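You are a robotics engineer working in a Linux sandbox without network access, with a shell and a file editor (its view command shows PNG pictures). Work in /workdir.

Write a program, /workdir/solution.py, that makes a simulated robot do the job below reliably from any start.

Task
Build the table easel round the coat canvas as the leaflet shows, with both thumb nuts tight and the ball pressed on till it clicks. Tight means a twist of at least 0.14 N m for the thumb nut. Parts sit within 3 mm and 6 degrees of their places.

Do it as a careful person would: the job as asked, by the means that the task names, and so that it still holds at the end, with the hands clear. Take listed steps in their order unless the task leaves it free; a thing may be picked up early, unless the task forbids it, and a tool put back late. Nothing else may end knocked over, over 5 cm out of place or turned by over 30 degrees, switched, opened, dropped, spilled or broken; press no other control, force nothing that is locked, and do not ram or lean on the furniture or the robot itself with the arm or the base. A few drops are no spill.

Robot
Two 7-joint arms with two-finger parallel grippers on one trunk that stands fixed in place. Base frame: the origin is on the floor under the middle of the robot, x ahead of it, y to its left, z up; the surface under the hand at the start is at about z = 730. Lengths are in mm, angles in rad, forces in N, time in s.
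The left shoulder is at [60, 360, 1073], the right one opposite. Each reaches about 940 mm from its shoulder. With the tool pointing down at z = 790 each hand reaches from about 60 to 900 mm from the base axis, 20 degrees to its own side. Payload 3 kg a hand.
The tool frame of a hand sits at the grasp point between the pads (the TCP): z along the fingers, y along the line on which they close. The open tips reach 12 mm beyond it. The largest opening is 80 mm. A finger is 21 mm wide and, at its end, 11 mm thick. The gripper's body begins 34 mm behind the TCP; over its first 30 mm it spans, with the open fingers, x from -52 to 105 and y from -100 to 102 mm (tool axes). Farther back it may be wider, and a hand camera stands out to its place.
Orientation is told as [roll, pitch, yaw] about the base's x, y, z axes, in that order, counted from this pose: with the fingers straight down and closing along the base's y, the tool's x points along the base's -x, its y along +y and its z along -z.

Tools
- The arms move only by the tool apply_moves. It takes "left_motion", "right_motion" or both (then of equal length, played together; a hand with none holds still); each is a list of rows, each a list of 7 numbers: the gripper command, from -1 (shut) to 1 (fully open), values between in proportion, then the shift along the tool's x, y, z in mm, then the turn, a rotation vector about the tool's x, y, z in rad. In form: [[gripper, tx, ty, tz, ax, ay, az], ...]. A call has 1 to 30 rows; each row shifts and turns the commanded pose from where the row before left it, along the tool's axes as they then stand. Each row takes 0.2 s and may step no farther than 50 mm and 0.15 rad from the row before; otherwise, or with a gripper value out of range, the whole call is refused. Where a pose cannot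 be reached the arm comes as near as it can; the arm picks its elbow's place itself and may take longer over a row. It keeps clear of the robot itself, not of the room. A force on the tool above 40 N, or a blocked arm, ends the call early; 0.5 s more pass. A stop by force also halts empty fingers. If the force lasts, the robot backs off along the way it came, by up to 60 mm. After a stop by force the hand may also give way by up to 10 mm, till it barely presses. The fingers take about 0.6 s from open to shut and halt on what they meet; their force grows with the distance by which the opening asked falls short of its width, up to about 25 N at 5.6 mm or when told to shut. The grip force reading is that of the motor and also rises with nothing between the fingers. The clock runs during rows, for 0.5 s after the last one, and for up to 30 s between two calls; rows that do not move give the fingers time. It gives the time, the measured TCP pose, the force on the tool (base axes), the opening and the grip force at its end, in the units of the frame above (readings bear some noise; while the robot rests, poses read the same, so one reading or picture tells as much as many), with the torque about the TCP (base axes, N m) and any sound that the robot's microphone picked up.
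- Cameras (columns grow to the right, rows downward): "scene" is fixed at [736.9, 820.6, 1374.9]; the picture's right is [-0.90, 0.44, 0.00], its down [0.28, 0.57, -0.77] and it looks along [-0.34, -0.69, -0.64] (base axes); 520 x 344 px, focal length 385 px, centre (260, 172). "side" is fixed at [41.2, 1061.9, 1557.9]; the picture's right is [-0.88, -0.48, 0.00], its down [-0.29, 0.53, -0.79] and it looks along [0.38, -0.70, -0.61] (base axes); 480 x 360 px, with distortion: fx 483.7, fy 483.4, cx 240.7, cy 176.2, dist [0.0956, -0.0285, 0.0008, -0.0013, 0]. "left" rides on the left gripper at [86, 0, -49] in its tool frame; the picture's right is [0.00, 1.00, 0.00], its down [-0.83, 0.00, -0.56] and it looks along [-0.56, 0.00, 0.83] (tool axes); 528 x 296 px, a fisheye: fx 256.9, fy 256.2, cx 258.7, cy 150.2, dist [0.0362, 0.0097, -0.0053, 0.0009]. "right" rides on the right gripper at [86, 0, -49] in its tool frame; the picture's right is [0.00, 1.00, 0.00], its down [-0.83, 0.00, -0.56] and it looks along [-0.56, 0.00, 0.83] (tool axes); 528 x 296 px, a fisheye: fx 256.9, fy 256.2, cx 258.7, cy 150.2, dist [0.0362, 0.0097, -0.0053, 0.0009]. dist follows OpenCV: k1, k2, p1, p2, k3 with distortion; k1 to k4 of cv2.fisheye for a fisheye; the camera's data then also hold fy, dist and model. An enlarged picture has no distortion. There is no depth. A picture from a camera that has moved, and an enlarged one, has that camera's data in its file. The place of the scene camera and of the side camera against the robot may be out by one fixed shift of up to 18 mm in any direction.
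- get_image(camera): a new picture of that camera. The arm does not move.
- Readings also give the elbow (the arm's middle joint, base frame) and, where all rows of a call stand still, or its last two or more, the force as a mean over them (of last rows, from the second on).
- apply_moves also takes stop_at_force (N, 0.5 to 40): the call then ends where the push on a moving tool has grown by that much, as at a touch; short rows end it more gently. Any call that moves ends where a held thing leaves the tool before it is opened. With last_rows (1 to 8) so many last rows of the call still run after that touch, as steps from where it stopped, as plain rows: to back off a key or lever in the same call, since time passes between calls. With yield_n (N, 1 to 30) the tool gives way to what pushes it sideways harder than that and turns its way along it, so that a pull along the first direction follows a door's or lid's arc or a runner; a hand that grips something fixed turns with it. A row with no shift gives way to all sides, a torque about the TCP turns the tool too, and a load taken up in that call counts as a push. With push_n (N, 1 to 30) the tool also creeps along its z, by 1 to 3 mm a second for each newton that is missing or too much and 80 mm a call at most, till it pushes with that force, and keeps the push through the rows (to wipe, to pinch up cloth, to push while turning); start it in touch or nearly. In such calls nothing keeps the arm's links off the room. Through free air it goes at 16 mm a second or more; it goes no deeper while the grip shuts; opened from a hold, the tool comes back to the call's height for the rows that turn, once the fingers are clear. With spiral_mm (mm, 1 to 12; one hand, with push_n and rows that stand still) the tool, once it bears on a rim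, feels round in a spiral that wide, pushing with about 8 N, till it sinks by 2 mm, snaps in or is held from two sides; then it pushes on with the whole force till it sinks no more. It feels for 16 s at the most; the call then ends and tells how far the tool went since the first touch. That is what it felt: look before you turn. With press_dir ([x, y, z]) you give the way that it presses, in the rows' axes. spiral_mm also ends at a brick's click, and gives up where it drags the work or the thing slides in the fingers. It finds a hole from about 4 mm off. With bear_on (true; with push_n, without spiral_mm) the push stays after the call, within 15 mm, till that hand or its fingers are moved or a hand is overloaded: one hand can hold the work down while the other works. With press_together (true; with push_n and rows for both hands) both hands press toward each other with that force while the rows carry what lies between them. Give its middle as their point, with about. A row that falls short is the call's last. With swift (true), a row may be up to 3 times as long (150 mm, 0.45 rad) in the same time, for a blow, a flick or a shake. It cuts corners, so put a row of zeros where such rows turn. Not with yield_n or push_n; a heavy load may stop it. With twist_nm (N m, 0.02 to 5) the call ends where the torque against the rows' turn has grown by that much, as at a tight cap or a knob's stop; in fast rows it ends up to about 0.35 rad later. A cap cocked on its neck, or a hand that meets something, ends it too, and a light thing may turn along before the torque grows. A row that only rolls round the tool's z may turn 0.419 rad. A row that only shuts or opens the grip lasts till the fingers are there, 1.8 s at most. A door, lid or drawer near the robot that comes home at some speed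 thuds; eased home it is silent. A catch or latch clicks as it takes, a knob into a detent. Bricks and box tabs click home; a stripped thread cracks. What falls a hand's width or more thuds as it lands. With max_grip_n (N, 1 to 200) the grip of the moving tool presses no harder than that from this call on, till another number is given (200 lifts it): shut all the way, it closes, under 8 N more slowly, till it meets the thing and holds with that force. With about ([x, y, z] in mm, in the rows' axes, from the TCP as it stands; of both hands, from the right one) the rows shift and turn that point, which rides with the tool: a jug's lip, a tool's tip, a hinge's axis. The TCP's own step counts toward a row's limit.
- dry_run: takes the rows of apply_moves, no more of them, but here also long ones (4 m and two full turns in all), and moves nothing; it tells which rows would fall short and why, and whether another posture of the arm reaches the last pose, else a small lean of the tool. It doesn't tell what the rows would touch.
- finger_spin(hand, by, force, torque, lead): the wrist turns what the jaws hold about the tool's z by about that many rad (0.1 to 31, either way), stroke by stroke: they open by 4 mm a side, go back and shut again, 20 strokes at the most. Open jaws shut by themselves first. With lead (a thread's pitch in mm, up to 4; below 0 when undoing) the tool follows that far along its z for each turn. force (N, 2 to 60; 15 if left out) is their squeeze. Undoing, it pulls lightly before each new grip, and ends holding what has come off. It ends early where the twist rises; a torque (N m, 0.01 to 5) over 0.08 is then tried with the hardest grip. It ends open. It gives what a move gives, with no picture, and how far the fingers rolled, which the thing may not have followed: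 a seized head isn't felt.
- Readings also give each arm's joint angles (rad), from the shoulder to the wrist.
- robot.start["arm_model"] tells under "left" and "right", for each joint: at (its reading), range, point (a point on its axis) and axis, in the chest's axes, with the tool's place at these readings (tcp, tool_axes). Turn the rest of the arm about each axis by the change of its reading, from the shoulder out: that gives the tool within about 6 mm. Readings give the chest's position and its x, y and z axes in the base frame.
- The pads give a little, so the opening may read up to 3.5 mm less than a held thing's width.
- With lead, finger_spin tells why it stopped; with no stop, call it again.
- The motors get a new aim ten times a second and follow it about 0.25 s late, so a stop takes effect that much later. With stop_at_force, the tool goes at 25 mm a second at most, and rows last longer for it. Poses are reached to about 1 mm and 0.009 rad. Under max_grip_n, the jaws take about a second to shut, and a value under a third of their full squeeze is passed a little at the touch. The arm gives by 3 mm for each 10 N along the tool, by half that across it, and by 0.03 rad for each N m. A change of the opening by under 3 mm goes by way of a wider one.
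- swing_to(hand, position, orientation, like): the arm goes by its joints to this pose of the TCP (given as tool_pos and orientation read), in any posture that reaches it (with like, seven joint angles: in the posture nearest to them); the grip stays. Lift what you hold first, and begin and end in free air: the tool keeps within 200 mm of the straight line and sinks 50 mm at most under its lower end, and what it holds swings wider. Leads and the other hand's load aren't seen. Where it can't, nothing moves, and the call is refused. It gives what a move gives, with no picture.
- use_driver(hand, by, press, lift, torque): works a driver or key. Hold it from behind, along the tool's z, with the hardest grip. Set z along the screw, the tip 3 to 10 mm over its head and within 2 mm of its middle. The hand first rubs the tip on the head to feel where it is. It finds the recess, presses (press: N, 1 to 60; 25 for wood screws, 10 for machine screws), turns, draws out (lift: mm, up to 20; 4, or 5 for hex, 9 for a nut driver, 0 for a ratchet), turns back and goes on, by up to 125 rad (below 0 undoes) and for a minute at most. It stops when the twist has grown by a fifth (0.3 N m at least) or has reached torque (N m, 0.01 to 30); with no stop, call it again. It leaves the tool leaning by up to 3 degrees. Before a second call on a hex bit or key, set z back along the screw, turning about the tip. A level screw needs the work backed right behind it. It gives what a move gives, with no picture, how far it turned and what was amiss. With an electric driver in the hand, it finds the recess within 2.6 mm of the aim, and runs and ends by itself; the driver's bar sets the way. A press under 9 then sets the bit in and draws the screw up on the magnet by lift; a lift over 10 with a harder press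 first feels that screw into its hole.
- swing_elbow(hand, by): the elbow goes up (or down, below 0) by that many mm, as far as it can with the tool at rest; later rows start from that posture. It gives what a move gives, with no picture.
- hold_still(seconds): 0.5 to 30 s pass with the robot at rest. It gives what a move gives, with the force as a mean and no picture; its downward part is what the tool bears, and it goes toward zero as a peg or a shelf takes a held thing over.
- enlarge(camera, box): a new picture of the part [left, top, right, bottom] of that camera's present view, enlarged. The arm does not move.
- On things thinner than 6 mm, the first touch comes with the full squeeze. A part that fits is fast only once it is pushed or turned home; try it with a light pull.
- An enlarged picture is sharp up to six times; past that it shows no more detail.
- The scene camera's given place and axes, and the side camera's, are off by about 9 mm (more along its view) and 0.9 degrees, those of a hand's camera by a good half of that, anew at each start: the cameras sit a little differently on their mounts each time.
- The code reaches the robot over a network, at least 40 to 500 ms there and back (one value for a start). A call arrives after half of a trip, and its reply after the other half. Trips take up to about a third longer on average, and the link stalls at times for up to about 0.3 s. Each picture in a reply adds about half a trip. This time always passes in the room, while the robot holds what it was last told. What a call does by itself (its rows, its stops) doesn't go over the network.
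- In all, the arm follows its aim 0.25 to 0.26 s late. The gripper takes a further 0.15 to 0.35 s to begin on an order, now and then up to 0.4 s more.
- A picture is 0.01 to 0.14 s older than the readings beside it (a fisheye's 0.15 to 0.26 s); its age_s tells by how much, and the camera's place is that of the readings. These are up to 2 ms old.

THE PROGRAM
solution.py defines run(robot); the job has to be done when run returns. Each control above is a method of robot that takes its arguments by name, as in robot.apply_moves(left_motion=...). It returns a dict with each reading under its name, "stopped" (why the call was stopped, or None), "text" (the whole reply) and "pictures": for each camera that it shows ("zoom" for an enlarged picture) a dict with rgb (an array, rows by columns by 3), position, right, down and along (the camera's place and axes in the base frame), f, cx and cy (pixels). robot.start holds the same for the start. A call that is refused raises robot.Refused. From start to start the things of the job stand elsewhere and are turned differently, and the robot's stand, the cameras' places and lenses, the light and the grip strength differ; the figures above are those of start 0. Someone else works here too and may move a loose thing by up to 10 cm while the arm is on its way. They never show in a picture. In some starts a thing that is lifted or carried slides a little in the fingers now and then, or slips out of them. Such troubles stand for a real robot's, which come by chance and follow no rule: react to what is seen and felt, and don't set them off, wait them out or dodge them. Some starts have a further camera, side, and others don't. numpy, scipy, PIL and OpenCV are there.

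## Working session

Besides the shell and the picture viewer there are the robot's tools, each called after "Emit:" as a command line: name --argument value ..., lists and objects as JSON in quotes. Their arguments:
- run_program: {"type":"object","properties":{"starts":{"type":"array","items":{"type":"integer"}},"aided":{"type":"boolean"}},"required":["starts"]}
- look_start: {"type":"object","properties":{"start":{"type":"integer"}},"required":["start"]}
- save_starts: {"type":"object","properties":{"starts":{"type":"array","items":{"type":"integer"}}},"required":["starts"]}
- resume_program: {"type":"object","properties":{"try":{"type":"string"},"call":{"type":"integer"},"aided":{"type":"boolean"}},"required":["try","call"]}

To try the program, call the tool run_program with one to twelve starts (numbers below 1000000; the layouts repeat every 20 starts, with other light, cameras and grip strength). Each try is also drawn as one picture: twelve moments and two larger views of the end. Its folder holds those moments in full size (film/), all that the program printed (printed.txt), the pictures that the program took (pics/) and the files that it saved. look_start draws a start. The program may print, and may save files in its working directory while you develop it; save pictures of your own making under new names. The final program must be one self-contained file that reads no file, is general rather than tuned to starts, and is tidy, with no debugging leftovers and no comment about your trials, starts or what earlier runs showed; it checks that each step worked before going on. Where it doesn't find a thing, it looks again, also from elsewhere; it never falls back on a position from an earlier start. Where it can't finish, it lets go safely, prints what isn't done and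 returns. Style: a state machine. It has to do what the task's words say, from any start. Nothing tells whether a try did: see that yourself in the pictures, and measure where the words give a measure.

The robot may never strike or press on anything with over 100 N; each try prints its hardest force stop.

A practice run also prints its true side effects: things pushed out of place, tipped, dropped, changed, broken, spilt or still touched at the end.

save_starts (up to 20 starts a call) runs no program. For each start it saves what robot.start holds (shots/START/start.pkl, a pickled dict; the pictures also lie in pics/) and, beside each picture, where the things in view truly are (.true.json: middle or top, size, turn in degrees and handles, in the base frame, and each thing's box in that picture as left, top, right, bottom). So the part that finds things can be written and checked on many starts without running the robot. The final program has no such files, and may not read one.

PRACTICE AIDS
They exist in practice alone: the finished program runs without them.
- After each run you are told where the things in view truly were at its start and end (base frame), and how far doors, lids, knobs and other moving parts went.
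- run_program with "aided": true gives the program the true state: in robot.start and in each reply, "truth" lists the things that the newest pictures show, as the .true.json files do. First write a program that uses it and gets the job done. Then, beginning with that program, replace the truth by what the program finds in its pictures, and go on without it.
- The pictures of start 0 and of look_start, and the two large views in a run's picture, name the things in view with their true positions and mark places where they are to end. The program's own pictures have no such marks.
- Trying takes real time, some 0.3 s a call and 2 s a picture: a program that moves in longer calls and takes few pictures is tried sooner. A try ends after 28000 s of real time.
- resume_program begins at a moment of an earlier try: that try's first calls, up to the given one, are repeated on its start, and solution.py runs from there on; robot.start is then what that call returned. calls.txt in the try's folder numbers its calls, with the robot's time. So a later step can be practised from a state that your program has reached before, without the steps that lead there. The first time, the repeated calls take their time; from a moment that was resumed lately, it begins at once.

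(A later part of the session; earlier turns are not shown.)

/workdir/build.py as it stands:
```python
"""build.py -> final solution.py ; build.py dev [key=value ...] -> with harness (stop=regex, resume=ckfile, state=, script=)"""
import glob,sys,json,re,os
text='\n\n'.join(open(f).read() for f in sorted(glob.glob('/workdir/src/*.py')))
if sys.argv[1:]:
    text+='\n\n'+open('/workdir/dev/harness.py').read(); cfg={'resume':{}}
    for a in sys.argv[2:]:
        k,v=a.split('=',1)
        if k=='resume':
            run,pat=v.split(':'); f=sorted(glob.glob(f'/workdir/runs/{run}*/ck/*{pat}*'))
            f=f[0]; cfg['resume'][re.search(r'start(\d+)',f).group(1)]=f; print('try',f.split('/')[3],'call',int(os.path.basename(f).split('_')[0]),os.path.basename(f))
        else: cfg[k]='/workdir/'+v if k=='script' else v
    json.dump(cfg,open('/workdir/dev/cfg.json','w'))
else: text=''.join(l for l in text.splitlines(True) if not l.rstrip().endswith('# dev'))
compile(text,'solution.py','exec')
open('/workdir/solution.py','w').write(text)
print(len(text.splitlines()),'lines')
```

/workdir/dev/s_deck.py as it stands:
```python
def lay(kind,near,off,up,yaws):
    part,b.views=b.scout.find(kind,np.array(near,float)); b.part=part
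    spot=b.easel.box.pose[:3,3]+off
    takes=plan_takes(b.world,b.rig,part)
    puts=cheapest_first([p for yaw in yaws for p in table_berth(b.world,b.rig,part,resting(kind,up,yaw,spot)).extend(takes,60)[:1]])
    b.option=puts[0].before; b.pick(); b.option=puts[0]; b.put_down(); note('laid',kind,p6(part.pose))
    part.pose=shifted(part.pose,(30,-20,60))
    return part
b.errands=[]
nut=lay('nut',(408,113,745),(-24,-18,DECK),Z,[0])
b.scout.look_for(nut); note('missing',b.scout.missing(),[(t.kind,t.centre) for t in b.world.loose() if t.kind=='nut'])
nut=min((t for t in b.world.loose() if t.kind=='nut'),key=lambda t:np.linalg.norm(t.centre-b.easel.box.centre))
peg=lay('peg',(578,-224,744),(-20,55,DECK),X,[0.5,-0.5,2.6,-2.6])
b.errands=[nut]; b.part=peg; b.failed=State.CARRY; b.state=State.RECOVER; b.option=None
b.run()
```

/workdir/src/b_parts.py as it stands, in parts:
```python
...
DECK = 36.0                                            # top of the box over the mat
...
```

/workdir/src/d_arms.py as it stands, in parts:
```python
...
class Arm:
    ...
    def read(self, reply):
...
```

Emit:
resume_program --try "041_start112" --call 210

```text
start 112: the program ran to its end; ended at 459 s after 58 calls; force stops 0; side effects: none; picture: runs/045_start112/film.png
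truly, at the start (base frame, mm): easel upright middle [365.0, 267.0, 753.0], turned 112.0 degrees; brass peg middle [319.0, -346.0, 750.0], turned -163.0 degrees; easel upright middle [417.0, 267.0, 753.0], turned 112.0 degrees; brass peg middle [578.0, -224.0, 744.0], turned -173.0 degrees; easel ledge middle [487.0, 265.0, 746.0], turned -90.0 degrees; head rail middle [592.0, 288.0, 747.0], turned -91.0 degrees; easel mast middle [625.0, 266.0, 755.0], turned 161.0 degrees; coat canvas middle [620.0, -245.0, 813.0], turned -90.0 degrees; canvas clamp middle [685.0, -237.0, 742.0], turned -148.0 degrees; pencil drawer middle [467.0, -364.0, 746.0], turned 123.0 degrees; blue water pot middle [300.0, -268.0, 745.0], turned -55.0 degrees; short red brush middle [543.0, -195.0, 751.0], turned -180.0 degrees; thumb nut middle [408.0, 113.0, 745.0], turned -127.0 degrees; thumb nut middle [502.0, -136.0, 745.0], turned -98.0 degrees; ball finial middle [390.0, -27.0, 750.0], turned 68.0 degrees; easel box middle [537.0, 30.0, 770.0], turned -90.0 degrees
truly, at the end (base frame, mm): easel upright middle [576.0, 80.0, 861.0], turned -90.0 degrees; brass peg middle [319.0, -346.0, 750.0], turned -163.0 degrees; easel upright middle [577.0, -20.0, 861.0], turned -90.0 degrees; brass peg middle [578.0, -224.0, 744.0], turned -173.0 degrees; easel ledge middle [487.0, 265.0, 746.0], turned -90.0 degrees; head rail middle [592.0, 288.0, 747.0], turned -91.0 degrees; easel mast middle [625.0, 266.0, 755.0], turned 162.0 degrees; coat canvas middle [620.0, -245.0, 813.0], turned -90.0 degrees; canvas clamp middle [685.0, -237.0, 742.0], turned -148.0 degrees; pencil drawer middle [467.0, -364.0, 746.0], turned 123.0 degrees; blue water pot middle [300.0, -268.0, 745.0],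 turned -55.0 degrees; short red brush middle [543.0, -195.0, 751.0], turned -180.0 degrees; thumb nut middle [514.0, 12.0, 782.0], turned 96.0 degrees; thumb nut middle [502.0, -136.0, 745.0], turned -98.0 degrees; ball finial middle [390.0, -27.0, 750.0], turned 68.0 degrees; easel box middle [537.0, 30.0, 770.0], turned -90.0 degrees
Traceback (most recent call last):
  File "solution.py", line 3547, in run
    if cfg.get('script'): exec(open(cfg['script']).read(),{**globals(),'b':b})
                          ~~~~^^^^^^^^^^^^^^^^^^^^^^^^^^^^^^^^^^^^^^^^^^^^^^^^
  File "<string>", line 13, in <module>
  File "<string>", line 6, in lay
IndexError: list index out of range
```

```bash
cd /workdir; grep -vE 'box \[|easel \[|joint|shares|knob|hole' runs/045_start112/log.txt | cut -c1-230 | head -12; python3 - <<'E'
s=open('/workdir/dev/s_deck.py').read()
s=s.replace("takes,60)","takes)").replace("(-20,55,DECK),X,[0.5,-0.5,2.6,-2.6]","(-26,62,DECK),X,np.arange(8)*0.78")
s=s.replace("    b.option=puts[0].before;","    if not puts: return part\n    b.option=puts[0].before;")
open('/workdir/dev/s_deck.py','w').write(s)
E
```

```text
[210 0s] resumed /workdir/runs/041_start112/ck/0210_right_peg_FIND.pkl
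[219 368s] lay flat nut 1.97 0.24 (0.91, 0.91)
[225 382s] last look [ 0.2   0.08  0.28 -0.03  0.04 -0.03] 0.92 76
[228 387s] closed 22.0 23.4 [-0.09 -0.14 -0.05 -0.13  0.05 -0.15] [0.6 0.5 0.5]
[235 402s] put [ 0.98 -0.16 -1.14  0.09  0.08  0.12]
[236 403s] released [-0.4 -0.4 -0.7] 39.1
[237 406s] laid nut [ 514.21   11.87  775.93    0.1     0.18 -165.11]
[255 438s] missing [] [('nut', array([ 501.9 , -136.62,  745.22])), ('nut', array([512.94,  11.4 , 782.96]))]
[268 459s] lay flat peg 0.04 0.24 (0.92, 0.92)
[268 459s] Traceback (most recent call last):
  File "solution.py", line 3547, in run
    if cfg.get('script'): exec(open(cfg['script']).read(),{**globals(),'b':b})
```

Emit:
resume_program --try "041_start112" --call 210

```text
start 112: the program ran to its end; ended at 669 s after 181 calls; force stops 0; side effects: none; picture: runs/046_start112/film.png
truly, at the start (base frame, mm): easel upright middle [365.0, 267.0, 753.0], turned 112.0 degrees; brass peg middle [319.0, -346.0, 750.0], turned -163.0 degrees; easel upright middle [417.0, 267.0, 753.0], turned 112.0 degrees; brass peg middle [578.0, -224.0, 744.0], turned -173.0 degrees; easel ledge middle [487.0, 265.0, 746.0], turned -90.0 degrees; head rail middle [592.0, 288.0, 747.0], turned -91.0 degrees; easel mast middle [625.0, 266.0, 755.0], turned 161.0 degrees; coat canvas middle [620.0, -245.0, 813.0], turned -90.0 degrees; canvas clamp middle [685.0, -237.0, 742.0], turned -148.0 degrees; pencil drawer middle [467.0, -364.0, 746.0], turned 123.0 degrees; blue water pot middle [300.0, -268.0, 745.0], turned -55.0 degrees; short red brush middle [543.0, -195.0, 751.0], turned -180.0 degrees; thumb nut middle [408.0, 113.0, 745.0], turned -127.0 degrees; thumb nut middle [502.0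, -136.0, 745.0], turned -98.0 degrees; ball finial middle [390.0, -27.0, 750.0], turned 68.0 degrees; easel box middle [537.0, 30.0, 770.0], turned -90.0 degrees
truly, at the end (base frame, mm): easel upright middle [577.0, 80.0, 861.0], turned -90.0 degrees; brass peg middle [319.0, -346.0, 750.0], turned -163.0 degrees; easel upright middle [576.0, -20.0, 861.0], turned -90.0 degrees; brass peg middle [561.0, -20.0, 816.0], turned -93.0 degrees; easel ledge middle [487.0, 265.0, 746.0], turned -90.0 degrees; head rail middle [592.0, 288.0, 747.0], turned -91.0 degrees; easel mast middle [625.0, 266.0, 755.0], turned 165.0 degrees; coat canvas middle [620.0, -245.0, 813.0], turned -90.0 degrees; canvas clamp middle [686.0, -237.0, 742.0], turned -148.0 degrees; pencil drawer middle [467.0, -364.0, 746.0], turned 123.0 degrees; blue water pot middle [300.0, -268.0, 745.0], turned -55.0 degrees; short red brush middle [543.0, -195.0, 751.0], turned -180.0 degrees; thumb nut middle [540.0, 298.0, 745.0], turned -80.0 degrees; thumb nut middle [502.0, -136.0, 745.0], turned -98.0 degrees; ball finial middle [390.0, -27.0, 750.0], turned 68.0 degrees; easel box middle [538.0, 30.0, 770.0], turned -90.0 degrees
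stopped as asked
```

```bash
cd /workdir; grep -vE 'box \[|easel \[|joint|shares|knob|hole' runs/046_start112/log.txt | cut -c1-200 | sed -n 7,40p; python3 build.py dev most=12 cap=3800 real=5400
```

```text
[236 405s] laid nut [ 513.79   11.35  776.12   -0.07   -0.42 -165.06]
[255 439s] missing [] [('nut', array([ 501.9 , -136.62,  745.22])), ('nut', array([512.44,  11.53, 783.19]))]
[268 459s] lay flat peg 0.14 0.42 (0.93, 0.93)
[277 477s] last look [-0.08 -0.08  0.19 -0.13  0.03 -0.  ] 0.78 78
[280 484s] closed 37.9 39 [-0.46 -0.08 -0.12  0.03 -0.21 -0.25] [-0.1  0.4  0.1]
[287 498s] put [-0.61 -0.34 -2.27  0.01  0.03  0.03]
[288 499s] released [-0.6 -0.1  0.5] 55.2
[289 501s] laid peg [510.52  71.63 783.16 -67.87  70.19  67.91]
[289 501s] == right_peg RECOVER cpu 19 real 104 mem 127
[308 530s] == right_peg FIND cpu 24 real 126 mem 127
[317 540s] lay flat nut 2.22 0.85 (0.92, 0.93)
[317 540s] part [511.92  11.39 775.14   0.    -0.    -8.69] plan stopover left 1.58 2.26 grip [   0.      0.     19.94   -0.   -150.     -0.  ] z [ 0.5   0.05 -0.87] 39.4
[317 540s] == right_peg PICK cpu 30 real 140 mem 127
[321 550s] last look [-0.05  0.04  0.13  0.04 -0.01  0.09] 0.88 64
[324 556s] closed 21.7 23.4 [ 0.71  0.04 -0.97  0.04  0.12  0.26] [-0.4 -0.6  0.3]
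[325 558s] == right_peg CARRY cpu 31 real 152 mem 127
[325 558s] route stopover 0.66 z [-0.5   0.   -0.87] x [-0.87  0.    0.5 ] 39.4 0
[325 558s] == right_peg PUT_DOWN cpu 32 real 153 mem 127
[331 572s] put [-0.08  0.13  0.21 -0.03 -0.21  0.25]
[332 574s] released [-0.5  0.5 -0.4] 39.0
[333 576s] == right_peg FIND cpu 33 real 169 mem 127
[343 588s] lay flat peg 6.24 -1.09 (0.91, 0.85)
[343 588s] part [508.6   72.79 781.55 -72.06 -65.97 -68.21] plan direct left 2.69 3.03 grip [  11.24    0.     39.     -0.   -130.     -0.  ] z [-0.02 -0.64 -0.77] 28.7
[343 588s] == right_peg PICK cpu 40 real 183 mem 127
[350 605s] last look [ 0.44 -0.18 -0.03 -0.29  0.11  0.  ] 0.86 52
[353 611s] closed 11.6 12.7 [-0.26 -0.08 -0.43  0.17  0.08  0.07] [0.5 0.2 0.3]
[354 613s] == right_peg CARRY cpu 40 real 200 mem 127
[354 613s] route direct 0.35 z [ 0.53  0.21 -0.83] x [-0.85  0.16 -0.5 ] 22.7 0
[360 626s] == right_peg ALIGN cpu 42 real 212 mem 127
[376 650s] in hand [ 0.6  -0.3   0.48  1.07 -0.49 -1.77] 0.85
[377 650s] == right_peg INSERT cpu 48 real 243 mem 157
[379 657s]   entered 0 (np.float64(13.639809084823412), array([ 0.74, -0.02,  0.  ])) -1.85
[380 659s]   fed (np.float64(3.617615206105313), array([ 1.37, -0.27,  0.  ])) aside [ 0.52 -0.02  0.  ] F [-0.44 -0.1   0.24] M [0.01 0.04 0.02]
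[381 662s]   bound (np.float64(-0.17269119672130273), array([ 0.87, -1.04,  0.  ])) aside [ 0.52 -0.02  0.  ] F [-0.28  0.49  1.17] M [-0.01  0.04  0.  ]
3550 lines
```

Emit:
run_program --starts '[123,124,125,126,127,128,129,130,131,132,133]'

```text
start 123: the program ran to its end; ended at 1978 s after 1053 calls; force stops 0; side effects: none; picture: runs/047_start123/film.png
truly, at the start (base frame, mm): easel upright middle [465.0, 367.0, 753.0], turned 109.0 degrees; brass peg middle [807.0, -103.0, 750.0], turned -29.0 degrees; easel upright middle [517.0, 367.0, 753.0], turned 109.0 degrees; brass peg middle [400.0, -22.0, 750.0], turned -147.0 degrees; easel ledge middle [587.0, 365.0, 746.0], turned -90.0 degrees; head rail middle [665.0, 365.0, 747.0], turned -90.0 degrees; easel mast middle [725.0, 366.0, 755.0], turned 162.0 degrees; coat canvas middle [720.0, -145.0, 813.0], turned -90.0 degrees; canvas clamp middle [786.0, -188.0, 742.0], turned 123.0 degrees; pencil drawer middle [445.0, 197.0, 749.0], turned -1.0 degrees; blue water pot middle [452.0, -241.0, 745.0], turned -53.0 degrees; short red brush middle [643.0, -95.0, 751.0], turned -180.0 degrees; thumb nut middle [543.0, 2.0, 745.0], turned 171.0 degrees; thumb nut middle [641.0, -233.0, 741.0], turned 179.0 degrees; ball finial middle [477.0, 31.0, 750.0], turned 151.0 degrees; easel box middle [637.0, 130.0, 770.0], turned -90.0 degrees
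truly, at the end (base frame, mm): easel upright middle [676.0, 180.0, 861.0], turned -92.0 degrees; brass peg middle [661.0, 81.0, 816.0], turned 94.0 degrees; easel upright middle [676.0, 80.0, 861.0], turned -91.0 degrees; brass peg middle [660.0, 181.0, 816.0], turned -99.0 degrees; easel ledge middle [659.0, 130.0, 831.0], turned -90.0 degrees; head rail middle [685.0, 131.0, 925.0], turned -90.0 degrees; easel mast middle [693.0, 131.0, 968.0], turned -89.0 degrees; coat canvas middle [662.0, 131.0, 910.0], turned -90.0 degrees; canvas clamp middle [682.0, 130.0, 987.0], turned -89.0 degrees; pencil drawer middle [613.0, 130.0, 757.0], turned -90.0 degrees; blue water pot middle [588.0, 69.0, 790.0], turned 150.0 degrees; short red brush middle [581.0, 154.0, 788.0], turned 0.0 degrees; thumb nut middle [687.0, 81.0, 940.0], turned -29.0 degrees; thumb nut middle [687.0, 180.0, 940.0], turned 110.0 degrees; ball finial middle [701.0, 131.0, 1018.0], turned -116.0 degrees
The easel is built.

start 124: the program ran to its end; ended at 2358 s after 1085 calls; force stops 0; side effects: none; picture: runs/047_start124/film.png
truly, at the start (base frame, mm): easel upright middle [515.0, 317.0, 753.0], turned 108.0 degrees; brass peg middle [534.0, -48.0, 744.0], turned -114.0 degrees; easel upright middle [567.0, 317.0, 753.0], turned 108.0 degrees; brass peg middle [440.0, -237.0, 750.0], turned 45.0 degrees; easel ledge middle [641.0, 294.0, 746.0], turned -80.0 degrees; head rail middle [715.0, 315.0, 747.0], turned -90.0 degrees; easel mast middle [775.0, 316.0, 755.0], turned 154.0 degrees; coat canvas middle [770.0, -195.0, 813.0], turned -90.0 degrees; canvas clamp middle [828.0, -253.0, 742.0], turned 136.0 degrees; pencil drawer middle [506.0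, 19.0, 749.0], turned 98.0 degrees; blue water pot middle [647.0, -129.0, 753.0], turned 25.0 degrees; short red brush middle [693.0, -145.0, 751.0], turned -180.0 degrees; thumb nut middle [605.0, -321.0, 737.0], turned -148.0 degrees; thumb nut middle [578.0, -247.0, 745.0], turned 30.0 degrees; ball finial middle [683.0, -246.0, 750.0], turned 92.0 degrees; easel box middle [687.0, 80.0, 770.0], turned -90.0 degrees
truly, at the end (base frame, mm): easel upright middle [726.0, 130.0, 861.0], turned -91.0 degrees; brass peg middle [711.0, 30.0, 816.0], turned -92.0 degrees; easel upright middle [726.0, 30.0, 861.0], turned -91.0 degrees; brass peg middle [710.0, 130.0, 816.0], turned 66.0 degrees; easel ledge middle [709.0, 80.0, 831.0], turned -90.0 degrees; head rail middle [735.0, 80.0, 925.0], turned -89.0 degrees; easel mast middle [743.0, 80.0, 968.0], turned -89.0 degrees; coat canvas middle [711.0, 79.0, 910.0], turned -90.0 degrees; canvas clamp middle [733.0, 80.0, 987.0], turned -89.0 degrees; pencil drawer middle [663.0, 80.0, 757.0], turned -90.0 degrees; blue water pot middle [638.0, 18.0, 790.0], turned 10.0 degrees; short red brush middle [631.0, 104.0, 788.0], turned 0.0 degrees; thumb nut middle [737.0, 130.0, 940.0], turned -65.0 degrees; thumb nut middle [737.0, 30.0, 940.0], turned 53.0 degrees; ball finial middle [752.0, 80.0, 1018.0], turned 14.0 degrees
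The easel is built.

start 125: the program ran to its end; ended at 2164 s after 1173 calls; force stops 0; side effects: none; picture: runs/047_start125/film.png
truly, at the start (base frame, mm): easel upright middle [415.0, 417.0, 753.0], turned 106.0 degrees; brass peg middle [636.0, -98.0, 744.0], turned -138.0 degrees; easel upright middle [467.0, 417.0, 753.0], turned 106.0 degrees; brass peg middle [444.0, -94.0, 744.0], turned 7.0 degrees; easel ledge middle [571.0, 411.0, 746.0], turned -70.0 degrees; head rail middle [756.0, 455.0, 743.0], turned -115.0 degrees; easel mast middle [675.0, 416.0, 755.0], turned 152.0 degrees; coat canvas middle [670.0, -95.0, 813.0], turned -90.0 degrees; canvas clamp middle [459.0, 28.0, 746.0], turned 73.0 degrees; pencil drawer middle [437.0, 201.0, 749.0], turned -29.0 degrees; blue water pot middle [389.0, 24.0, 753.0], turned 165.0 degrees; short red brush middle [593.0, -45.0, 751.0], turned -180.0 degrees; thumb nut middle [722.0, -138.0, 741.0], turned -87.0 degrees; thumb nut middle [475.0, -229.0, 737.0], turned 13.0 degrees; ball finial middle [501.0, -154.0, 750.0], turned 77.0 degrees; easel box middle [587.0, 180.0, 770.0], turned -90.0 degrees
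truly, at the end (base frame, mm): easel upright middle [626.0, 230.0, 861.0], turned -92.0 degrees; brass peg middle [611.0, 131.0, 816.0], turned -92.0 degrees; easel upright middle [626.0, 131.0, 861.0], turned -91.0 degrees; brass peg middle [611.0, 231.0, 816.0], turned -99.0 degrees; easel ledge middle [609.0, 180.0, 831.0], turned -90.0 degrees; head rail middle [635.0, 181.0, 925.0], turned -89.0 degrees; easel mast middle [643.0, 181.0, 968.0], turned -90.0 degrees; coat canvas middle [611.0, 180.0, 910.0], turned -90.0 degrees; canvas clamp middle [633.0, 180.0, 987.0], turned -90.0 degrees; pencil drawer middle [564.0, 181.0, 757.0], turned -90.0 degrees; blue water pot middle [538.0, 119.0, 790.0], turned 56.0 degrees; short red brush middle [531.0, 205.0, 788.0], turned 0.0 degrees; thumb nut middle [638.0, 131.0, 940.0], turned -66.0 degrees; thumb nut middle [637.0, 230.0, 940.0], turned -38.0 degrees; ball finial middle [652.0, 181.0, 1018.0], turned 60.0 degrees
The easel is built.

start 126: the program ran to its end; ended at 2332 s after 1222 calls; force stops 0; side effects: none; picture: runs/047_start126/film.png
truly, at the start (base frame, mm): easel upright middle [515.0, 317.0, 753.0], turned 108.0 degrees; brass peg middle [636.0, -240.0, 744.0], turned -66.0 degrees; easel upright middle [567.0, 317.0, 753.0], turned 108.0 degrees; brass peg middle [794.0, -5.0, 744.0], turned 65.0 degrees; easel ledge middle [637.0, 315.0, 746.0], turned -90.0 degrees; head rail middle [715.0, 315.0, 747.0], turned -90.0 degrees; easel mast middle [775.0, 316.0, 755.0], turned 155.0 degrees; coat canvas middle [770.0, -195.0, 813.0], turned -90.0 degrees; canvas clamp middle [492.0, -225.0, 746.0], turned 125.0 degrees; pencil drawer middle [608.0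, -350.0, 741.0], turned -47.0 degrees; blue water pot middle [570.0, 37.0, 753.0], turned -107.0 degrees; short red brush middle [693.0, -145.0, 751.0], turned -180.0 degrees; thumb nut middle [489.0, -11.0, 745.0], turned -131.0 degrees; thumb nut middle [643.0, -98.0, 745.0], turned 137.0 degrees; ball finial middle [578.0, -35.0, 750.0], turned -128.0 degrees; easel box middle [687.0, 80.0, 770.0], turned -90.0 degrees
truly, at the end (base frame, mm): easel upright middle [727.0, 130.0, 861.0], turned -92.0 degrees; brass peg middle [711.0, 131.0, 816.0], turned -89.0 degrees; easel upright middle [727.0, 31.0, 861.0], turned -91.0 degrees; brass peg middle [711.0, 31.0, 816.0], turned -94.0 degrees; easel ledge middle [710.0, 80.0, 831.0], turned -90.0 degrees; head rail middle [737.0, 81.0, 924.0], turned -90.0 degrees; easel mast middle [745.0, 81.0, 968.0], turned -90.0 degrees; coat canvas middle [713.0, 79.0, 910.0], turned -90.0 degrees; canvas clamp middle [736.0, 80.0, 987.0], turned -90.0 degrees; pencil drawer middle [664.0, 81.0, 757.0], turned -90.0 degrees; blue water pot middle [638.0, 18.0, 790.0], turned 82.0 degrees; short red brush middle [632.0, 105.0, 788.0], turned 0.0 degrees; thumb nut middle [739.0, 130.0, 940.0], turned 25.0 degrees; thumb nut middle [739.0, 31.0, 940.0], turned -175.0 degrees; ball finial middle [755.0, 81.0, 1018.0], turned 170.0 degrees
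CARRY: the rail slipped out of the fingers
RECOVER: the left arm was stopped: stopped in row 1 (left hand): the held thing left the tool; the commanded pose is now the measured one
The easel is built.

start 127: the program ran to its end; ended at 2377 s after 1097 calls; force stops 0; side effects: none; picture: runs/047_start127/film.png
truly, at the start (base frame, mm): easel upright middle [515.0, 367.0, 753.0], turned 107.0 degrees; brass peg middle [462.0, -256.0, 750.0], turned -177.0 degrees; easel upright middle [567.0, 367.0, 753.0], turned 107.0 degrees; brass peg middle [522.0, -269.0, 750.0], turned 30.0 degrees; easel ledge middle [713.0, 439.0, 746.0], turned -80.0 degrees; head rail middle [516.0, 164.0, 747.0], turned 93.0 degrees; easel mast middle [775.0, 366.0, 755.0], turned 156.0 degrees; coat canvas middle [770.0, -145.0, 813.0], turned -90.0 degrees; canvas clamp middle [658.0, 268.0, 746.0], turned -102.0 degrees; pencil drawer middle [563.0, -25.0, 749.0], turned -90.0 degrees; blue water pot middle [473.0, -180.0, 753.0], turned 29.0 degrees; short red brush middle [693.0, -95.0, 751.0], turned -180.0 degrees; thumb nut middle [848.0, -150.0, 737.0], turned 58.0 degrees; thumb nut middle [674.0, -279.0, 737.0], turned -88.0 degrees; ball finial middle [603.0, -91.0, 750.0], turned 134.0 degrees; easel work mat middle [640.0, 130.0, 744.0], turned -90.0 degrees
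truly, at the end (base frame, mm): easel upright middle [726.0, 180.0, 861.0], turned -92.0 degrees; brass peg middle [710.0, 180.0, 816.0], turned 109.0 degrees; easel upright middle [726.0, 80.0, 861.0], turned -91.0 degrees; brass peg middle [711.0, 80.0, 816.0], turned 67.0 degrees; easel ledge middle [709.0, 130.0, 831.0], turned -90.0 degrees; head rail middle [735.0, 130.0, 925.0], turned 91.0 degrees; easel mast middle [744.0, 130.0, 968.0], turned -89.0 degrees; coat canvas middle [712.0, 130.0, 910.0], turned -89.0 degrees; canvas clamp middle [734.0, 130.0, 987.0], turned -89.0 degrees; pencil drawer middle [663.0, 130.0, 757.0], turned -90.0 degrees; blue water pot middle [638.0, 68.0, 790.0], turned -138.0 degrees; short red brush middle [632.0, 154.0, 788.0], turned 0.0 degrees; thumb nut middle [738.0, 80.0, 940.0], turned -52.0 degrees; thumb nut middle [737.0, 180.0, 940.0], turned 51.0 degrees; ball finial middle [754.0, 131.0, 1018.0], turned 106.0 degrees
The easel is built.

start 128: the program ran to its end; ended at 2551 s after 1194 calls; force stops 0; side effects: none; picture: runs/047_start128/film.png
truly, at the start (base frame, mm): easel upright middle [515.0, 167.0, 753.0], turned 106.0 degrees; brass peg middle [554.0, -332.0, 744.0], turned 36.0 degrees; easel upright middle [567.0, 167.0, 753.0], turned 106.0 degrees; brass peg middle [719.0, -193.0, 744.0], turned 10.0 degrees; easel ledge middle [637.0, 165.0, 746.0], turned -90.0 degrees; head rail middle [727.0, 236.0, 747.0], turned -78.0 degrees; easel mast middle [775.0, 166.0, 755.0], turned 152.0 degrees; coat canvas middle [770.0, -345.0, 813.0], turned -90.0 degrees; canvas clamp middle [532.0, -27.0, 746.0], turned -177.0 degrees; pencil drawer middle [563.0, -225.0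, 749.0], turned -90.0 degrees; blue water pot middle [455.0, -268.0, 749.0], turned 48.0 degrees; short red brush middle [693.0, -295.0, 751.0], turned -180.0 degrees; thumb nut middle [525.0, -81.0, 745.0], turned -147.0 degrees; thumb nut middle [600.0, -332.0, 745.0], turned -95.0 degrees; ball finial middle [862.0, -320.0, 742.0], turned -126.0 degrees; easel box middle [688.0, -70.0, 770.0], turned -90.0 degrees
truly, at the end (base frame, mm): easel upright middle [726.0, -19.0, 861.0], turned -91.0 degrees; brass peg middle [711.0, -19.0, 816.0], turned -95.0 degrees; easel upright middle [727.0, -119.0, 861.0], turned -91.0 degrees; brass peg middle [712.0, -119.0, 816.0], turned 91.0 degrees; easel ledge middle [710.0, -69.0, 831.0], turned -89.0 degrees; head rail middle [736.0, -69.0, 925.0], turned 91.0 degrees; easel mast middle [744.0, -68.0, 968.0], turned -89.0 degrees; coat canvas middle [713.0, -70.0, 910.0], turned -89.0 degrees; canvas clamp middle [734.0, -69.0, 987.0], turned -88.0 degrees; pencil drawer middle [664.0, -70.0, 757.0], turned -89.0 degrees; blue water pot middle [639.0, -132.0, 790.0], turned -101.0 degrees; short red brush middle [631.0, -46.0, 788.0], turned 0.0 degrees; thumb nut middle [739.0, -119.0, 940.0], turned -134.0 degrees; thumb nut middle [738.0, -19.0, 940.0], turned -42.0 degrees; ball finial middle [753.0, -68.0, 1018.0], turned -91.0 degrees
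The easel is built.

start 129: the program ran to its end; ended at 2268 s after 1161 calls; force stops 0; side effects: none; picture: runs/047_start129/film.png
truly, at the start (base frame, mm): easel upright middle [365.0, 217.0, 753.0], turned 102.0 degrees; brass peg middle [402.0, -362.0, 744.0], turned -29.0 degrees; easel upright middle [417.0, 217.0, 753.0], turned 102.0 degrees; brass peg middle [458.0, -258.0, 744.0], turned 35.0 degrees; easel ledge middle [371.0, 64.0, 746.0], turned -18.0 degrees; head rail middle [614.0, 306.0, 747.0], turned 11.0 degrees; easel mast middle [625.0, 216.0, 755.0], turned 142.0 degrees; coat canvas middle [620.0, -295.0, 813.0], turned -90.0 degrees; canvas clamp middle [700.0, -292.0, 738.0], turned 110.0 degrees; pencil drawer middle [354.0, -203.0, 749.0], turned 116.0 degrees; blue water pot middle [422.0, -494.0, 745.0], turned 139.0 degrees; short red brush middle [543.0, -245.0, 751.0], turned -180.0 degrees; thumb nut middle [357.0, -102.0, 745.0], turned 43.0 degrees; thumb nut middle [428.0, -50.0, 745.0], turned 152.0 degrees; ball finial middle [370.0, -13.0, 750.0], turned 24.0 degrees; easel box middle [538.0, -20.0, 770.0], turned -90.0 degrees
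truly, at the end (base frame, mm): easel upright middle [576.0, 30.0, 861.0], turned -92.0 degrees; brass peg middle [561.0, 31.0, 816.0], turned -88.0 degrees; easel upright middle [577.0, -69.0, 861.0], turned -91.0 degrees; brass peg middle [562.0, -69.0, 816.0], turned 87.0 degrees; easel ledge middle [560.0, -20.0, 831.0], turned -90.0 degrees; head rail middle [586.0, -19.0, 925.0], turned 91.0 degrees; easel mast middle [593.0, -19.0, 968.0], turned 91.0 degrees; coat canvas middle [562.0, -19.0, 910.0], turned -89.0 degrees; canvas clamp middle [583.0, -20.0, 987.0], turned -89.0 degrees; pencil drawer middle [514.0, -20.0, 757.0], turned -90.0 degrees; blue water pot middle [489.0, -83.0, 790.0], turned -12.0 degrees; short red brush middle [481.0, 5.0, 788.0], turned 0.0 degrees; thumb nut middle [588.0, 30.0, 940.0], turned 100.0 degrees; thumb nut middle [588.0, -69.0, 940.0], turned 3.0 degrees; ball finial middle [602.0, -19.0, 1018.0], turned 128.0 degrees
PICK: the ledge is no longer where it was
The easel is built.

start 130: the program ran to its end; ended at 2504 s after 1252 calls; force stops 0; side effects: none; picture: runs/047_start130/film.png
truly, at the start (base frame, mm): easel upright middle [515.0, 317.0, 753.0], turned 109.0 degrees; brass peg middle [458.0, -32.0, 750.0], turned 29.0 degrees; easel upright middle [567.0, 317.0, 753.0], turned 109.0 degrees; brass peg middle [808.0, -232.0, 744.0], turned -75.0 degrees; easel ledge middle [628.0, 373.0, 746.0], turned 87.0 degrees; head rail middle [705.0, 258.0, 747.0], turned 104.0 degrees; easel mast middle [775.0, 316.0, 755.0], turned 156.0 degrees; coat canvas middle [770.0, -195.0, 813.0], turned -90.0 degrees; canvas clamp middle [573.0, 156.0, 746.0], turned -176.0 degrees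; pencil drawer middle [637.0, -312.0, 746.0], turned -34.0 degrees; blue water pot middle [513.0, 106.0, 753.0], turned -78.0 degrees; short red brush middle [693.0, -145.0, 751.0], turned -180.0 degrees; thumb nut middle [560.0, -157.0, 745.0], turned -131.0 degrees; thumb nut middle [528.0, -279.0, 739.0], turned 1.0 degrees; ball finial middle [483.0, -303.0, 742.0], turned 94.0 degrees; easel box middle [687.0, 80.0, 770.0], turned -90.0 degrees
truly, at the end (base frame, mm): easel upright middle [726.0, 130.0, 861.0], turned -92.0 degrees; brass peg middle [711.0, 31.0, 816.0], turned -66.0 degrees; easel upright middle [726.0, 31.0, 861.0], turned -91.0 degrees; brass peg middle [711.0, 130.0, 816.0], turned 90.0 degrees; easel ledge middle [709.0, 80.0, 831.0], turned -90.0 degrees; head rail middle [735.0, 81.0, 925.0], turned 91.0 degrees; easel mast middle [742.0, 81.0, 968.0], turned -89.0 degrees; coat canvas middle [712.0, 79.0, 910.0], turned -89.0 degrees; canvas clamp middle [732.0, 80.0, 987.0], turned -89.0 degrees; pencil drawer middle [664.0, 81.0, 757.0], turned -90.0 degrees; blue water pot middle [638.0, 19.0, 790.0], turned -79.0 degrees; short red brush middle [631.0, 104.0, 788.0], turned 0.0 degrees; thumb nut middle [738.0, 31.0, 940.0], turned -81.0 degrees; thumb nut middle [738.0, 130.0, 940.0], turned 64.0 degrees; ball finial middle [750.0, 81.0, 1018.0], turned -143.0 degrees
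The easel is built.

start 131: the program ran to its end; ended at 2406 s after 1213 calls; force stops 0; side effects: none; picture: runs/047_start131/film.png
truly, at the start (base frame, mm): easel upright middle [515.0, 317.0, 753.0], turned 105.0 degrees; brass peg middle [594.0, -182.0, 745.0], turned -92.0 degrees; easel upright middle [567.0, 317.0, 753.0], turned 105.0 degrees; brass peg middle [740.0, -239.0, 744.0], turned 56.0 degrees; easel ledge middle [625.0, 273.0, 746.0], turned -85.0 degrees; head rail middle [696.0, 290.0, 747.0], turned 85.0 degrees; easel mast middle [775.0, 316.0, 755.0], turned 147.0 degrees; coat canvas middle [770.0, -195.0, 813.0], turned -90.0 degrees; canvas clamp middle [524.0, 57.0, 746.0], turned 106.0 degrees; pencil drawer middle [473.0, -154.0, 749.0], turned -14.0 degrees; blue water pot middle [689.0, -282.0, 749.0], turned -103.0 degrees; short red brush middle [693.0, -145.0, 751.0], turned -180.0 degrees; thumb nut middle [487.0, 0.0, 745.0], turned 132.0 degrees; thumb nut middle [445.0, 66.0, 737.0], turned 96.0 degrees; ball finial middle [656.0, -137.0, 750.0], turned 97.0 degrees; easel box middle [687.0, 80.0, 770.0], turned -90.0 degrees
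truly, at the end (base frame, mm): easel upright middle [726.0, 130.0, 861.0], turned -91.0 degrees; brass peg middle [711.0, 31.0, 816.0], turned 94.0 degrees; easel upright middle [726.0, 31.0, 861.0], turned -90.0 degrees; brass peg middle [710.0, 130.0, 816.0], turned -90.0 degrees; easel ledge middle [709.0, 80.0, 831.0], turned -90.0 degrees; head rail middle [735.0, 80.0, 925.0], turned 91.0 degrees; easel mast middle [743.0, 80.0, 968.0], turned -89.0 degrees; coat canvas middle [712.0, 80.0, 910.0], turned -89.0 degrees; canvas clamp middle [732.0, 79.0, 987.0], turned -89.0 degrees; pencil drawer middle [662.0, 80.0, 757.0], turned -90.0 degrees; blue water pot middle [638.0, 17.0, 790.0], turned 25.0 degrees; short red brush middle [631.0, 105.0, 788.0], turned 0.0 degrees; thumb nut middle [738.0, 31.0, 940.0], turned -168.0 degrees; thumb nut middle [737.0, 130.0, 940.0], turned 166.0 degrees; ball finial middle [751.0, 80.0, 1018.0], turned -6.0 degrees
PICK: the clamp slipped out of the fingers
The easel is built.

start 132: the program ran to its end; ended at 2175 s after 1145 calls; force stops 0; side effects: none; picture: runs/047_start132/film.png
truly, at the start (base frame, mm): easel upright middle [365.0, 267.0, 753.0], turned 112.0 degrees; brass peg middle [319.0, -346.0, 750.0], turned -164.0 degrees; easel upright middle [417.0, 267.0, 753.0], turned 112.0 degrees; brass peg middle [578.0, -224.0, 744.0], turned -173.0 degrees; easel ledge middle [487.0, 265.0, 746.0], turned -90.0 degrees; head rail middle [592.0, 288.0, 747.0], turned -91.0 degrees; easel mast middle [625.0, 266.0, 755.0], turned 161.0 degrees; coat canvas middle [620.0, -245.0, 813.0], turned -90.0 degrees; canvas clamp middle [685.0, -237.0, 742.0], turned -148.0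 degrees; pencil drawer middle [467.0, -364.0, 746.0], turned 123.0 degrees; blue water pot middle [300.0, -268.0, 745.0], turned -55.0 degrees; short red brush middle [543.0, -195.0, 751.0], turned -180.0 degrees; thumb nut middle [408.0, 113.0, 745.0], turned -127.0 degrees; thumb nut middle [502.0, -136.0, 745.0], turned -98.0 degrees; ball finial middle [390.0, -27.0, 750.0], turned 68.0 degrees; easel box middle [538.0, 30.0, 770.0], turned -90.0 degrees
truly, at the end (base frame, mm): easel upright middle [576.0, 80.0, 861.0], turned -92.0 degrees; brass peg middle [561.0, -19.0, 816.0], turned -116.0 degrees; easel upright middle [576.0, -19.0, 861.0], turned -91.0 degrees; brass peg middle [560.0, 80.0, 816.0], turned -90.0 degrees; easel ledge middle [559.0, 30.0, 831.0], turned -90.0 degrees; head rail middle [585.0, 30.0, 925.0], turned 90.0 degrees; easel mast middle [592.0, 30.0, 968.0], turned -89.0 degrees; coat canvas middle [562.0, 32.0, 910.0], turned -90.0 degrees; canvas clamp middle [582.0, 29.0, 987.0], turned -88.0 degrees; pencil drawer middle [513.0, 30.0, 757.0], turned -90.0 degrees; blue water pot middle [488.0, -32.0, 790.0], turned 91.0 degrees; short red brush middle [481.0, 54.0, 788.0], turned 0.0 degrees; thumb nut middle [587.0, 80.0, 940.0], turned -124.0 degrees; thumb nut middle [587.0, -19.0, 940.0], turned -37.0 degrees; ball finial middle [601.0, 30.0, 1018.0], turned -28.0 degrees
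The easel is built.

start 133: the program ran to its end; ended at 2153 s after 1101 calls; force stops 0; side effects: none; picture: runs/047_start133/film.png
truly, at the start (base frame, mm): easel upright middle [465.0, 217.0, 753.0], turned 107.0 degrees; brass peg middle [666.0, -381.0, 750.0], turned -32.0 degrees; easel upright middle [517.0, 217.0, 753.0], turned 107.0 degrees; brass peg middle [463.0, -59.0, 744.0], turned 50.0 degrees; easel ledge middle [587.0, 215.0, 746.0], turned -90.0 degrees; head rail middle [659.0, 171.0, 747.0], turned 76.0 degrees; easel mast middle [725.0, 216.0, 755.0], turned 157.0 degrees; coat canvas middle [720.0, -295.0, 813.0], turned -90.0 degrees; canvas clamp middle [581.0, -368.0, 746.0], turned 128.0 degrees; pencil drawer middle [480.0, 34.0, 749.0], turned 140.0 degrees; blue water pot middle [487.0, -159.0, 753.0], turned 41.0 degrees; short red brush middle [643.0, -245.0, 751.0], turned -180.0 degrees; thumb nut middle [492.0, -383.0, 741.0], turned 2.0 degrees; thumb nut middle [540.0, -441.0, 737.0], turned -74.0 degrees; ball finial middle [567.0, -167.0, 750.0], turned -28.0 degrees; easel box middle [638.0, -20.0, 770.0], turned -90.0 degrees
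truly, at the end (base frame, mm): easel upright middle [676.0, 30.0, 861.0], turned -92.0 degrees; brass peg middle [661.0, -69.0, 816.0], turned 63.0 degrees; easel upright middle [676.0, -70.0, 861.0], turned -91.0 degrees; brass peg middle [661.0, 30.0, 816.0], turned -91.0 degrees; easel ledge middle [659.0, -20.0, 831.0], turned -90.0 degrees; head rail middle [686.0, -20.0, 925.0], turned 91.0 degrees; easel mast middle [692.0, -19.0, 968.0], turned -89.0 degrees; coat canvas middle [662.0, -20.0, 910.0], turned -90.0 degrees; canvas clamp middle [682.0, -19.0, 987.0], turned -89.0 degrees; pencil drawer middle [614.0, -20.0, 757.0], turned -90.0 degrees; blue water pot middle [588.0, -82.0, 790.0], turned -154.0 degrees; short red brush middle [581.0, 4.0, 788.0], turned 0.0 degrees; thumb nut middle [688.0, -69.0, 940.0], turned 54.0 degrees; thumb nut middle [687.0, 30.0, 940.0], turned 13.0 degrees; ball finial middle [700.0, -19.0, 1018.0], turned -20.0 degrees
The easel is built.
```

```bash
cd /workdir && ls && cat dev/lg.sh && dev/lg.sh 047 'final' 260 | head -40
```

```text
build.py
dev
pics
runs
shots
solution.py
src
start0
view
#!/bin/bash
# lg.sh RUN [grep-pattern] [width]: compact log
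f=/workdir/runs/$1/log.txt; [ -f $f ] || f=$(ls /workdir/runs/$1*/log.txt)
sed -e 's/array(//g; s/\])/]/g; s/np.float64//g; s/  */ /g; s/\[ /[/g; s/ \]/]/g; s/ cpu.*//; s/ [0-9]*s\]/]/; s/\b0\./\./g' $f | grep -E "${2:-.}" | cut -c1-${3:-230}
[1052] final right upright: [-. . -.07 -.03 .12 -.62] left upright: [.06 -.01 -.12 -.12 .18 -.33] right peg: [-.03 .01 .04 -.09 -.58 -.] left peg: [.09 .04 -.76 -.3 1.99 -.09] ledge: [.25 -.04 -.04 .06 -2.62 .04] head rail: [.23 .36 -.17 -.09 .43 .4] right thu
[1084] final right upright: [.04 -.01 -.07 -.16 .21 -.25] left upright: [.06 .02 -.09 .03 .1 .23] right peg: [.12 -. -.88 -.09 2.01 .05] left peg: [.13 . -.91 -.04 2.11 .02] ledge: [.22 -.08 -.12 .14 -2.83 .13] head rail: [-.05 -.02 -.19 -. .5 .58] right thumb
[1172] final right upright: [.03 .04 -.12 -.14 .2 -.16] left upright: [.06 .05 -.14 .03 .12 -.11] right peg: [-.03 .02 .19 -.31 -.45 .01] left peg: [-.01 .05 .24 -.85 -.11 .04] ledge: [.37 -.09 -.08 .11 -2.58 .15] head rail: [-.14 .07 -.17 -.03 .43 .79] right 
[1221] final right upright: [-.03 .04 -.11 -.12 .5 -.56] left upright: [.08 .03 -.13 -.02 .45 -.13] right peg: [-.01 .05 .16 -.85 -.03 .04] left peg: [-. .05 .09 -.99 .01 .04] ledge: [.24 -.17 -.02 .09 -2.25 .11] head rail: [.13 .04 -.21 .02 .74 .45] right thu
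[1096] final right upright: [.02 .05 -.1 -.1 .27 -.25] left upright: [.12 -.03 -.09 . .14 -.08] right peg: [-.02 -. .21 -.01 -.32 .] left peg: [.1 .05 -.85 -.22 2.18 -.12] ledge: [.31 -.12 -.09 .04 -2.63 .14] head rail: [-.17 .08 -.17 -.04 .27 .7] right thumb 
[1191] final right upright: [-.02 .02 -.09 -.08 .21 -.37] left upright: [.11 . -.14 -.04 .14 -.29] right peg: [-.01 -.02 .05 .49 -.3 -.01] left peg: [-.02 .09 .03 -1.66 -.47 .06] ledge: [.28 -.04 -.13 .07 -2.36 .14] head rail: [.17 .19 -.16 -.06 .17 .49] right
[1158] final right upright: [-.02 .1 -.08 -.13 .18 -.64] left upright: [.11 .1 -.18 -.04 .22 -.44] right peg: [.12 .01 -.94 -.48 1.82 .12] left peg: [-.05 .08 .36 -1.42 -.77 .03] ledge: [.33 -.01 . .14 -2.71 .1] head rail: [.09 .14 -.23 -.06 .06 .57] right thu
[1251] final right upright: [.09 -.01 -.12 -.15 .28 -.27] left upright: [.13 . -.18 -.02 .16 -.04] right peg: [-.02 .02 .13 -.35 -.35 .02] left peg: [-.03 .02 .09 -.34 -.56 .01] ledge: [.36 -.07 -.13 .08 -2.53 .15] head rail: [-.07 .03 -.21 -.02 .26 .81] right
[1212] final right upright: [.06 .07 -.12 -.09 .33 -.33] left upright: [.17 .01 -.15 .19 .19 -.06] right peg: [.13 .01 -1.01 -.33 2.06 .08] left peg: [.14 .02 -.96 -.26 2.2 .03] ledge: [.32 -.1 -.1 -.1 -2.87 .11] head rail: [.06 -.12 -.28 -.12 .17 .59] right t
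[1142] final right upright: [-.02 .07 -.1 -.11 .16 -.33] left upright: [.02 .06 -.13 .12 .16 .04] right peg: [-.02 .03 -.05 -.58 -.52 .01] left peg: [-.03 .02 .11 -.47 -.57 .03] ledge: [.21 -.12 -.14 -.01 -2.62 .15] head rail: [.05 -.01 -.13 -.09 .34 .38] righ
[1098] final right upright: [-.06 .05 -.08 -.05 .14 -.69] left upright: [.04 .04 -.14 .02 .13 -.27] right peg: [-.01 .04 .09 -.82 -.2 .02] left peg: [-.01 . .18 -.08 -.15 .] ledge: [.26 -.11 -.11 -.01 -2.43 .12] head rail: [.2 .05 -.17 -.1 .39 .41] right thumb
```

```bash
cd /workdir && wc -l src/*.py && cat build.py && ls runs 2>/dev/null | tail -15; ls -d */ | head -30
```

```text
   233 src/a_geometry.py
   158 src/b_parts.py
   330 src/c_vision.py
   312 src/d_arms.py
   378 src/e_world.py
   381 src/f_search.py
   281 src/g_scout.py
   428 src/h_grips.py
   158 src/i_steps.py
   256 src/j_handling.py
   525 src/k_builder.py
  3440 total
"""build.py -> final solution.py ; build.py dev [key=value ...] -> with harness (stop=regex, resume=ckfile, state=, script=)"""
import glob,sys,json,re,os
text='\n\n'.join(open(f).read() for f in sorted(glob.glob('/workdir/src/*.py')))
if sys.argv[1:]:
    text+='\n\n'+open('/workdir/dev/harness.py').read(); cfg={'resume':{}}
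    for a in sys.argv[2:]:
        k,v=a.split('=',1)
        if k=='resume':
            run,pat=v.split(':'); f=sorted(glob.glob(f'/workdir/runs/{run}*/ck/*{pat}*'))
            f=f[0]; cfg['resume'][re.search(r'start(\d+)',f).group(1)]=f; print('try',f.split('/')[3],'call',int(os.path.basename(f).split('_')[0]),os.path.basename(f))
        else: cfg[k]='/workdir/'+v if k=='script' else v
    json.dump(cfg,open('/workdir/dev/cfg.json','w'))
else: text=''.join(l for l in text.splitlines(True) if not l.rstrip().endswith('# dev'))
compile(text,'solution.py','exec')
open('/workdir/solution.py','w').write(text)
print(len(text.splitlines()),'lines')
043_start112
044_start112
045_start112
046_start112
047_start123
047_start124
047_start125
047_start126
047_start127
047_start128
047_start129
047_start130
047_start131
047_start132
047_start133
dev/
pics/
runs/
shots/
src/
start0/
view/
```

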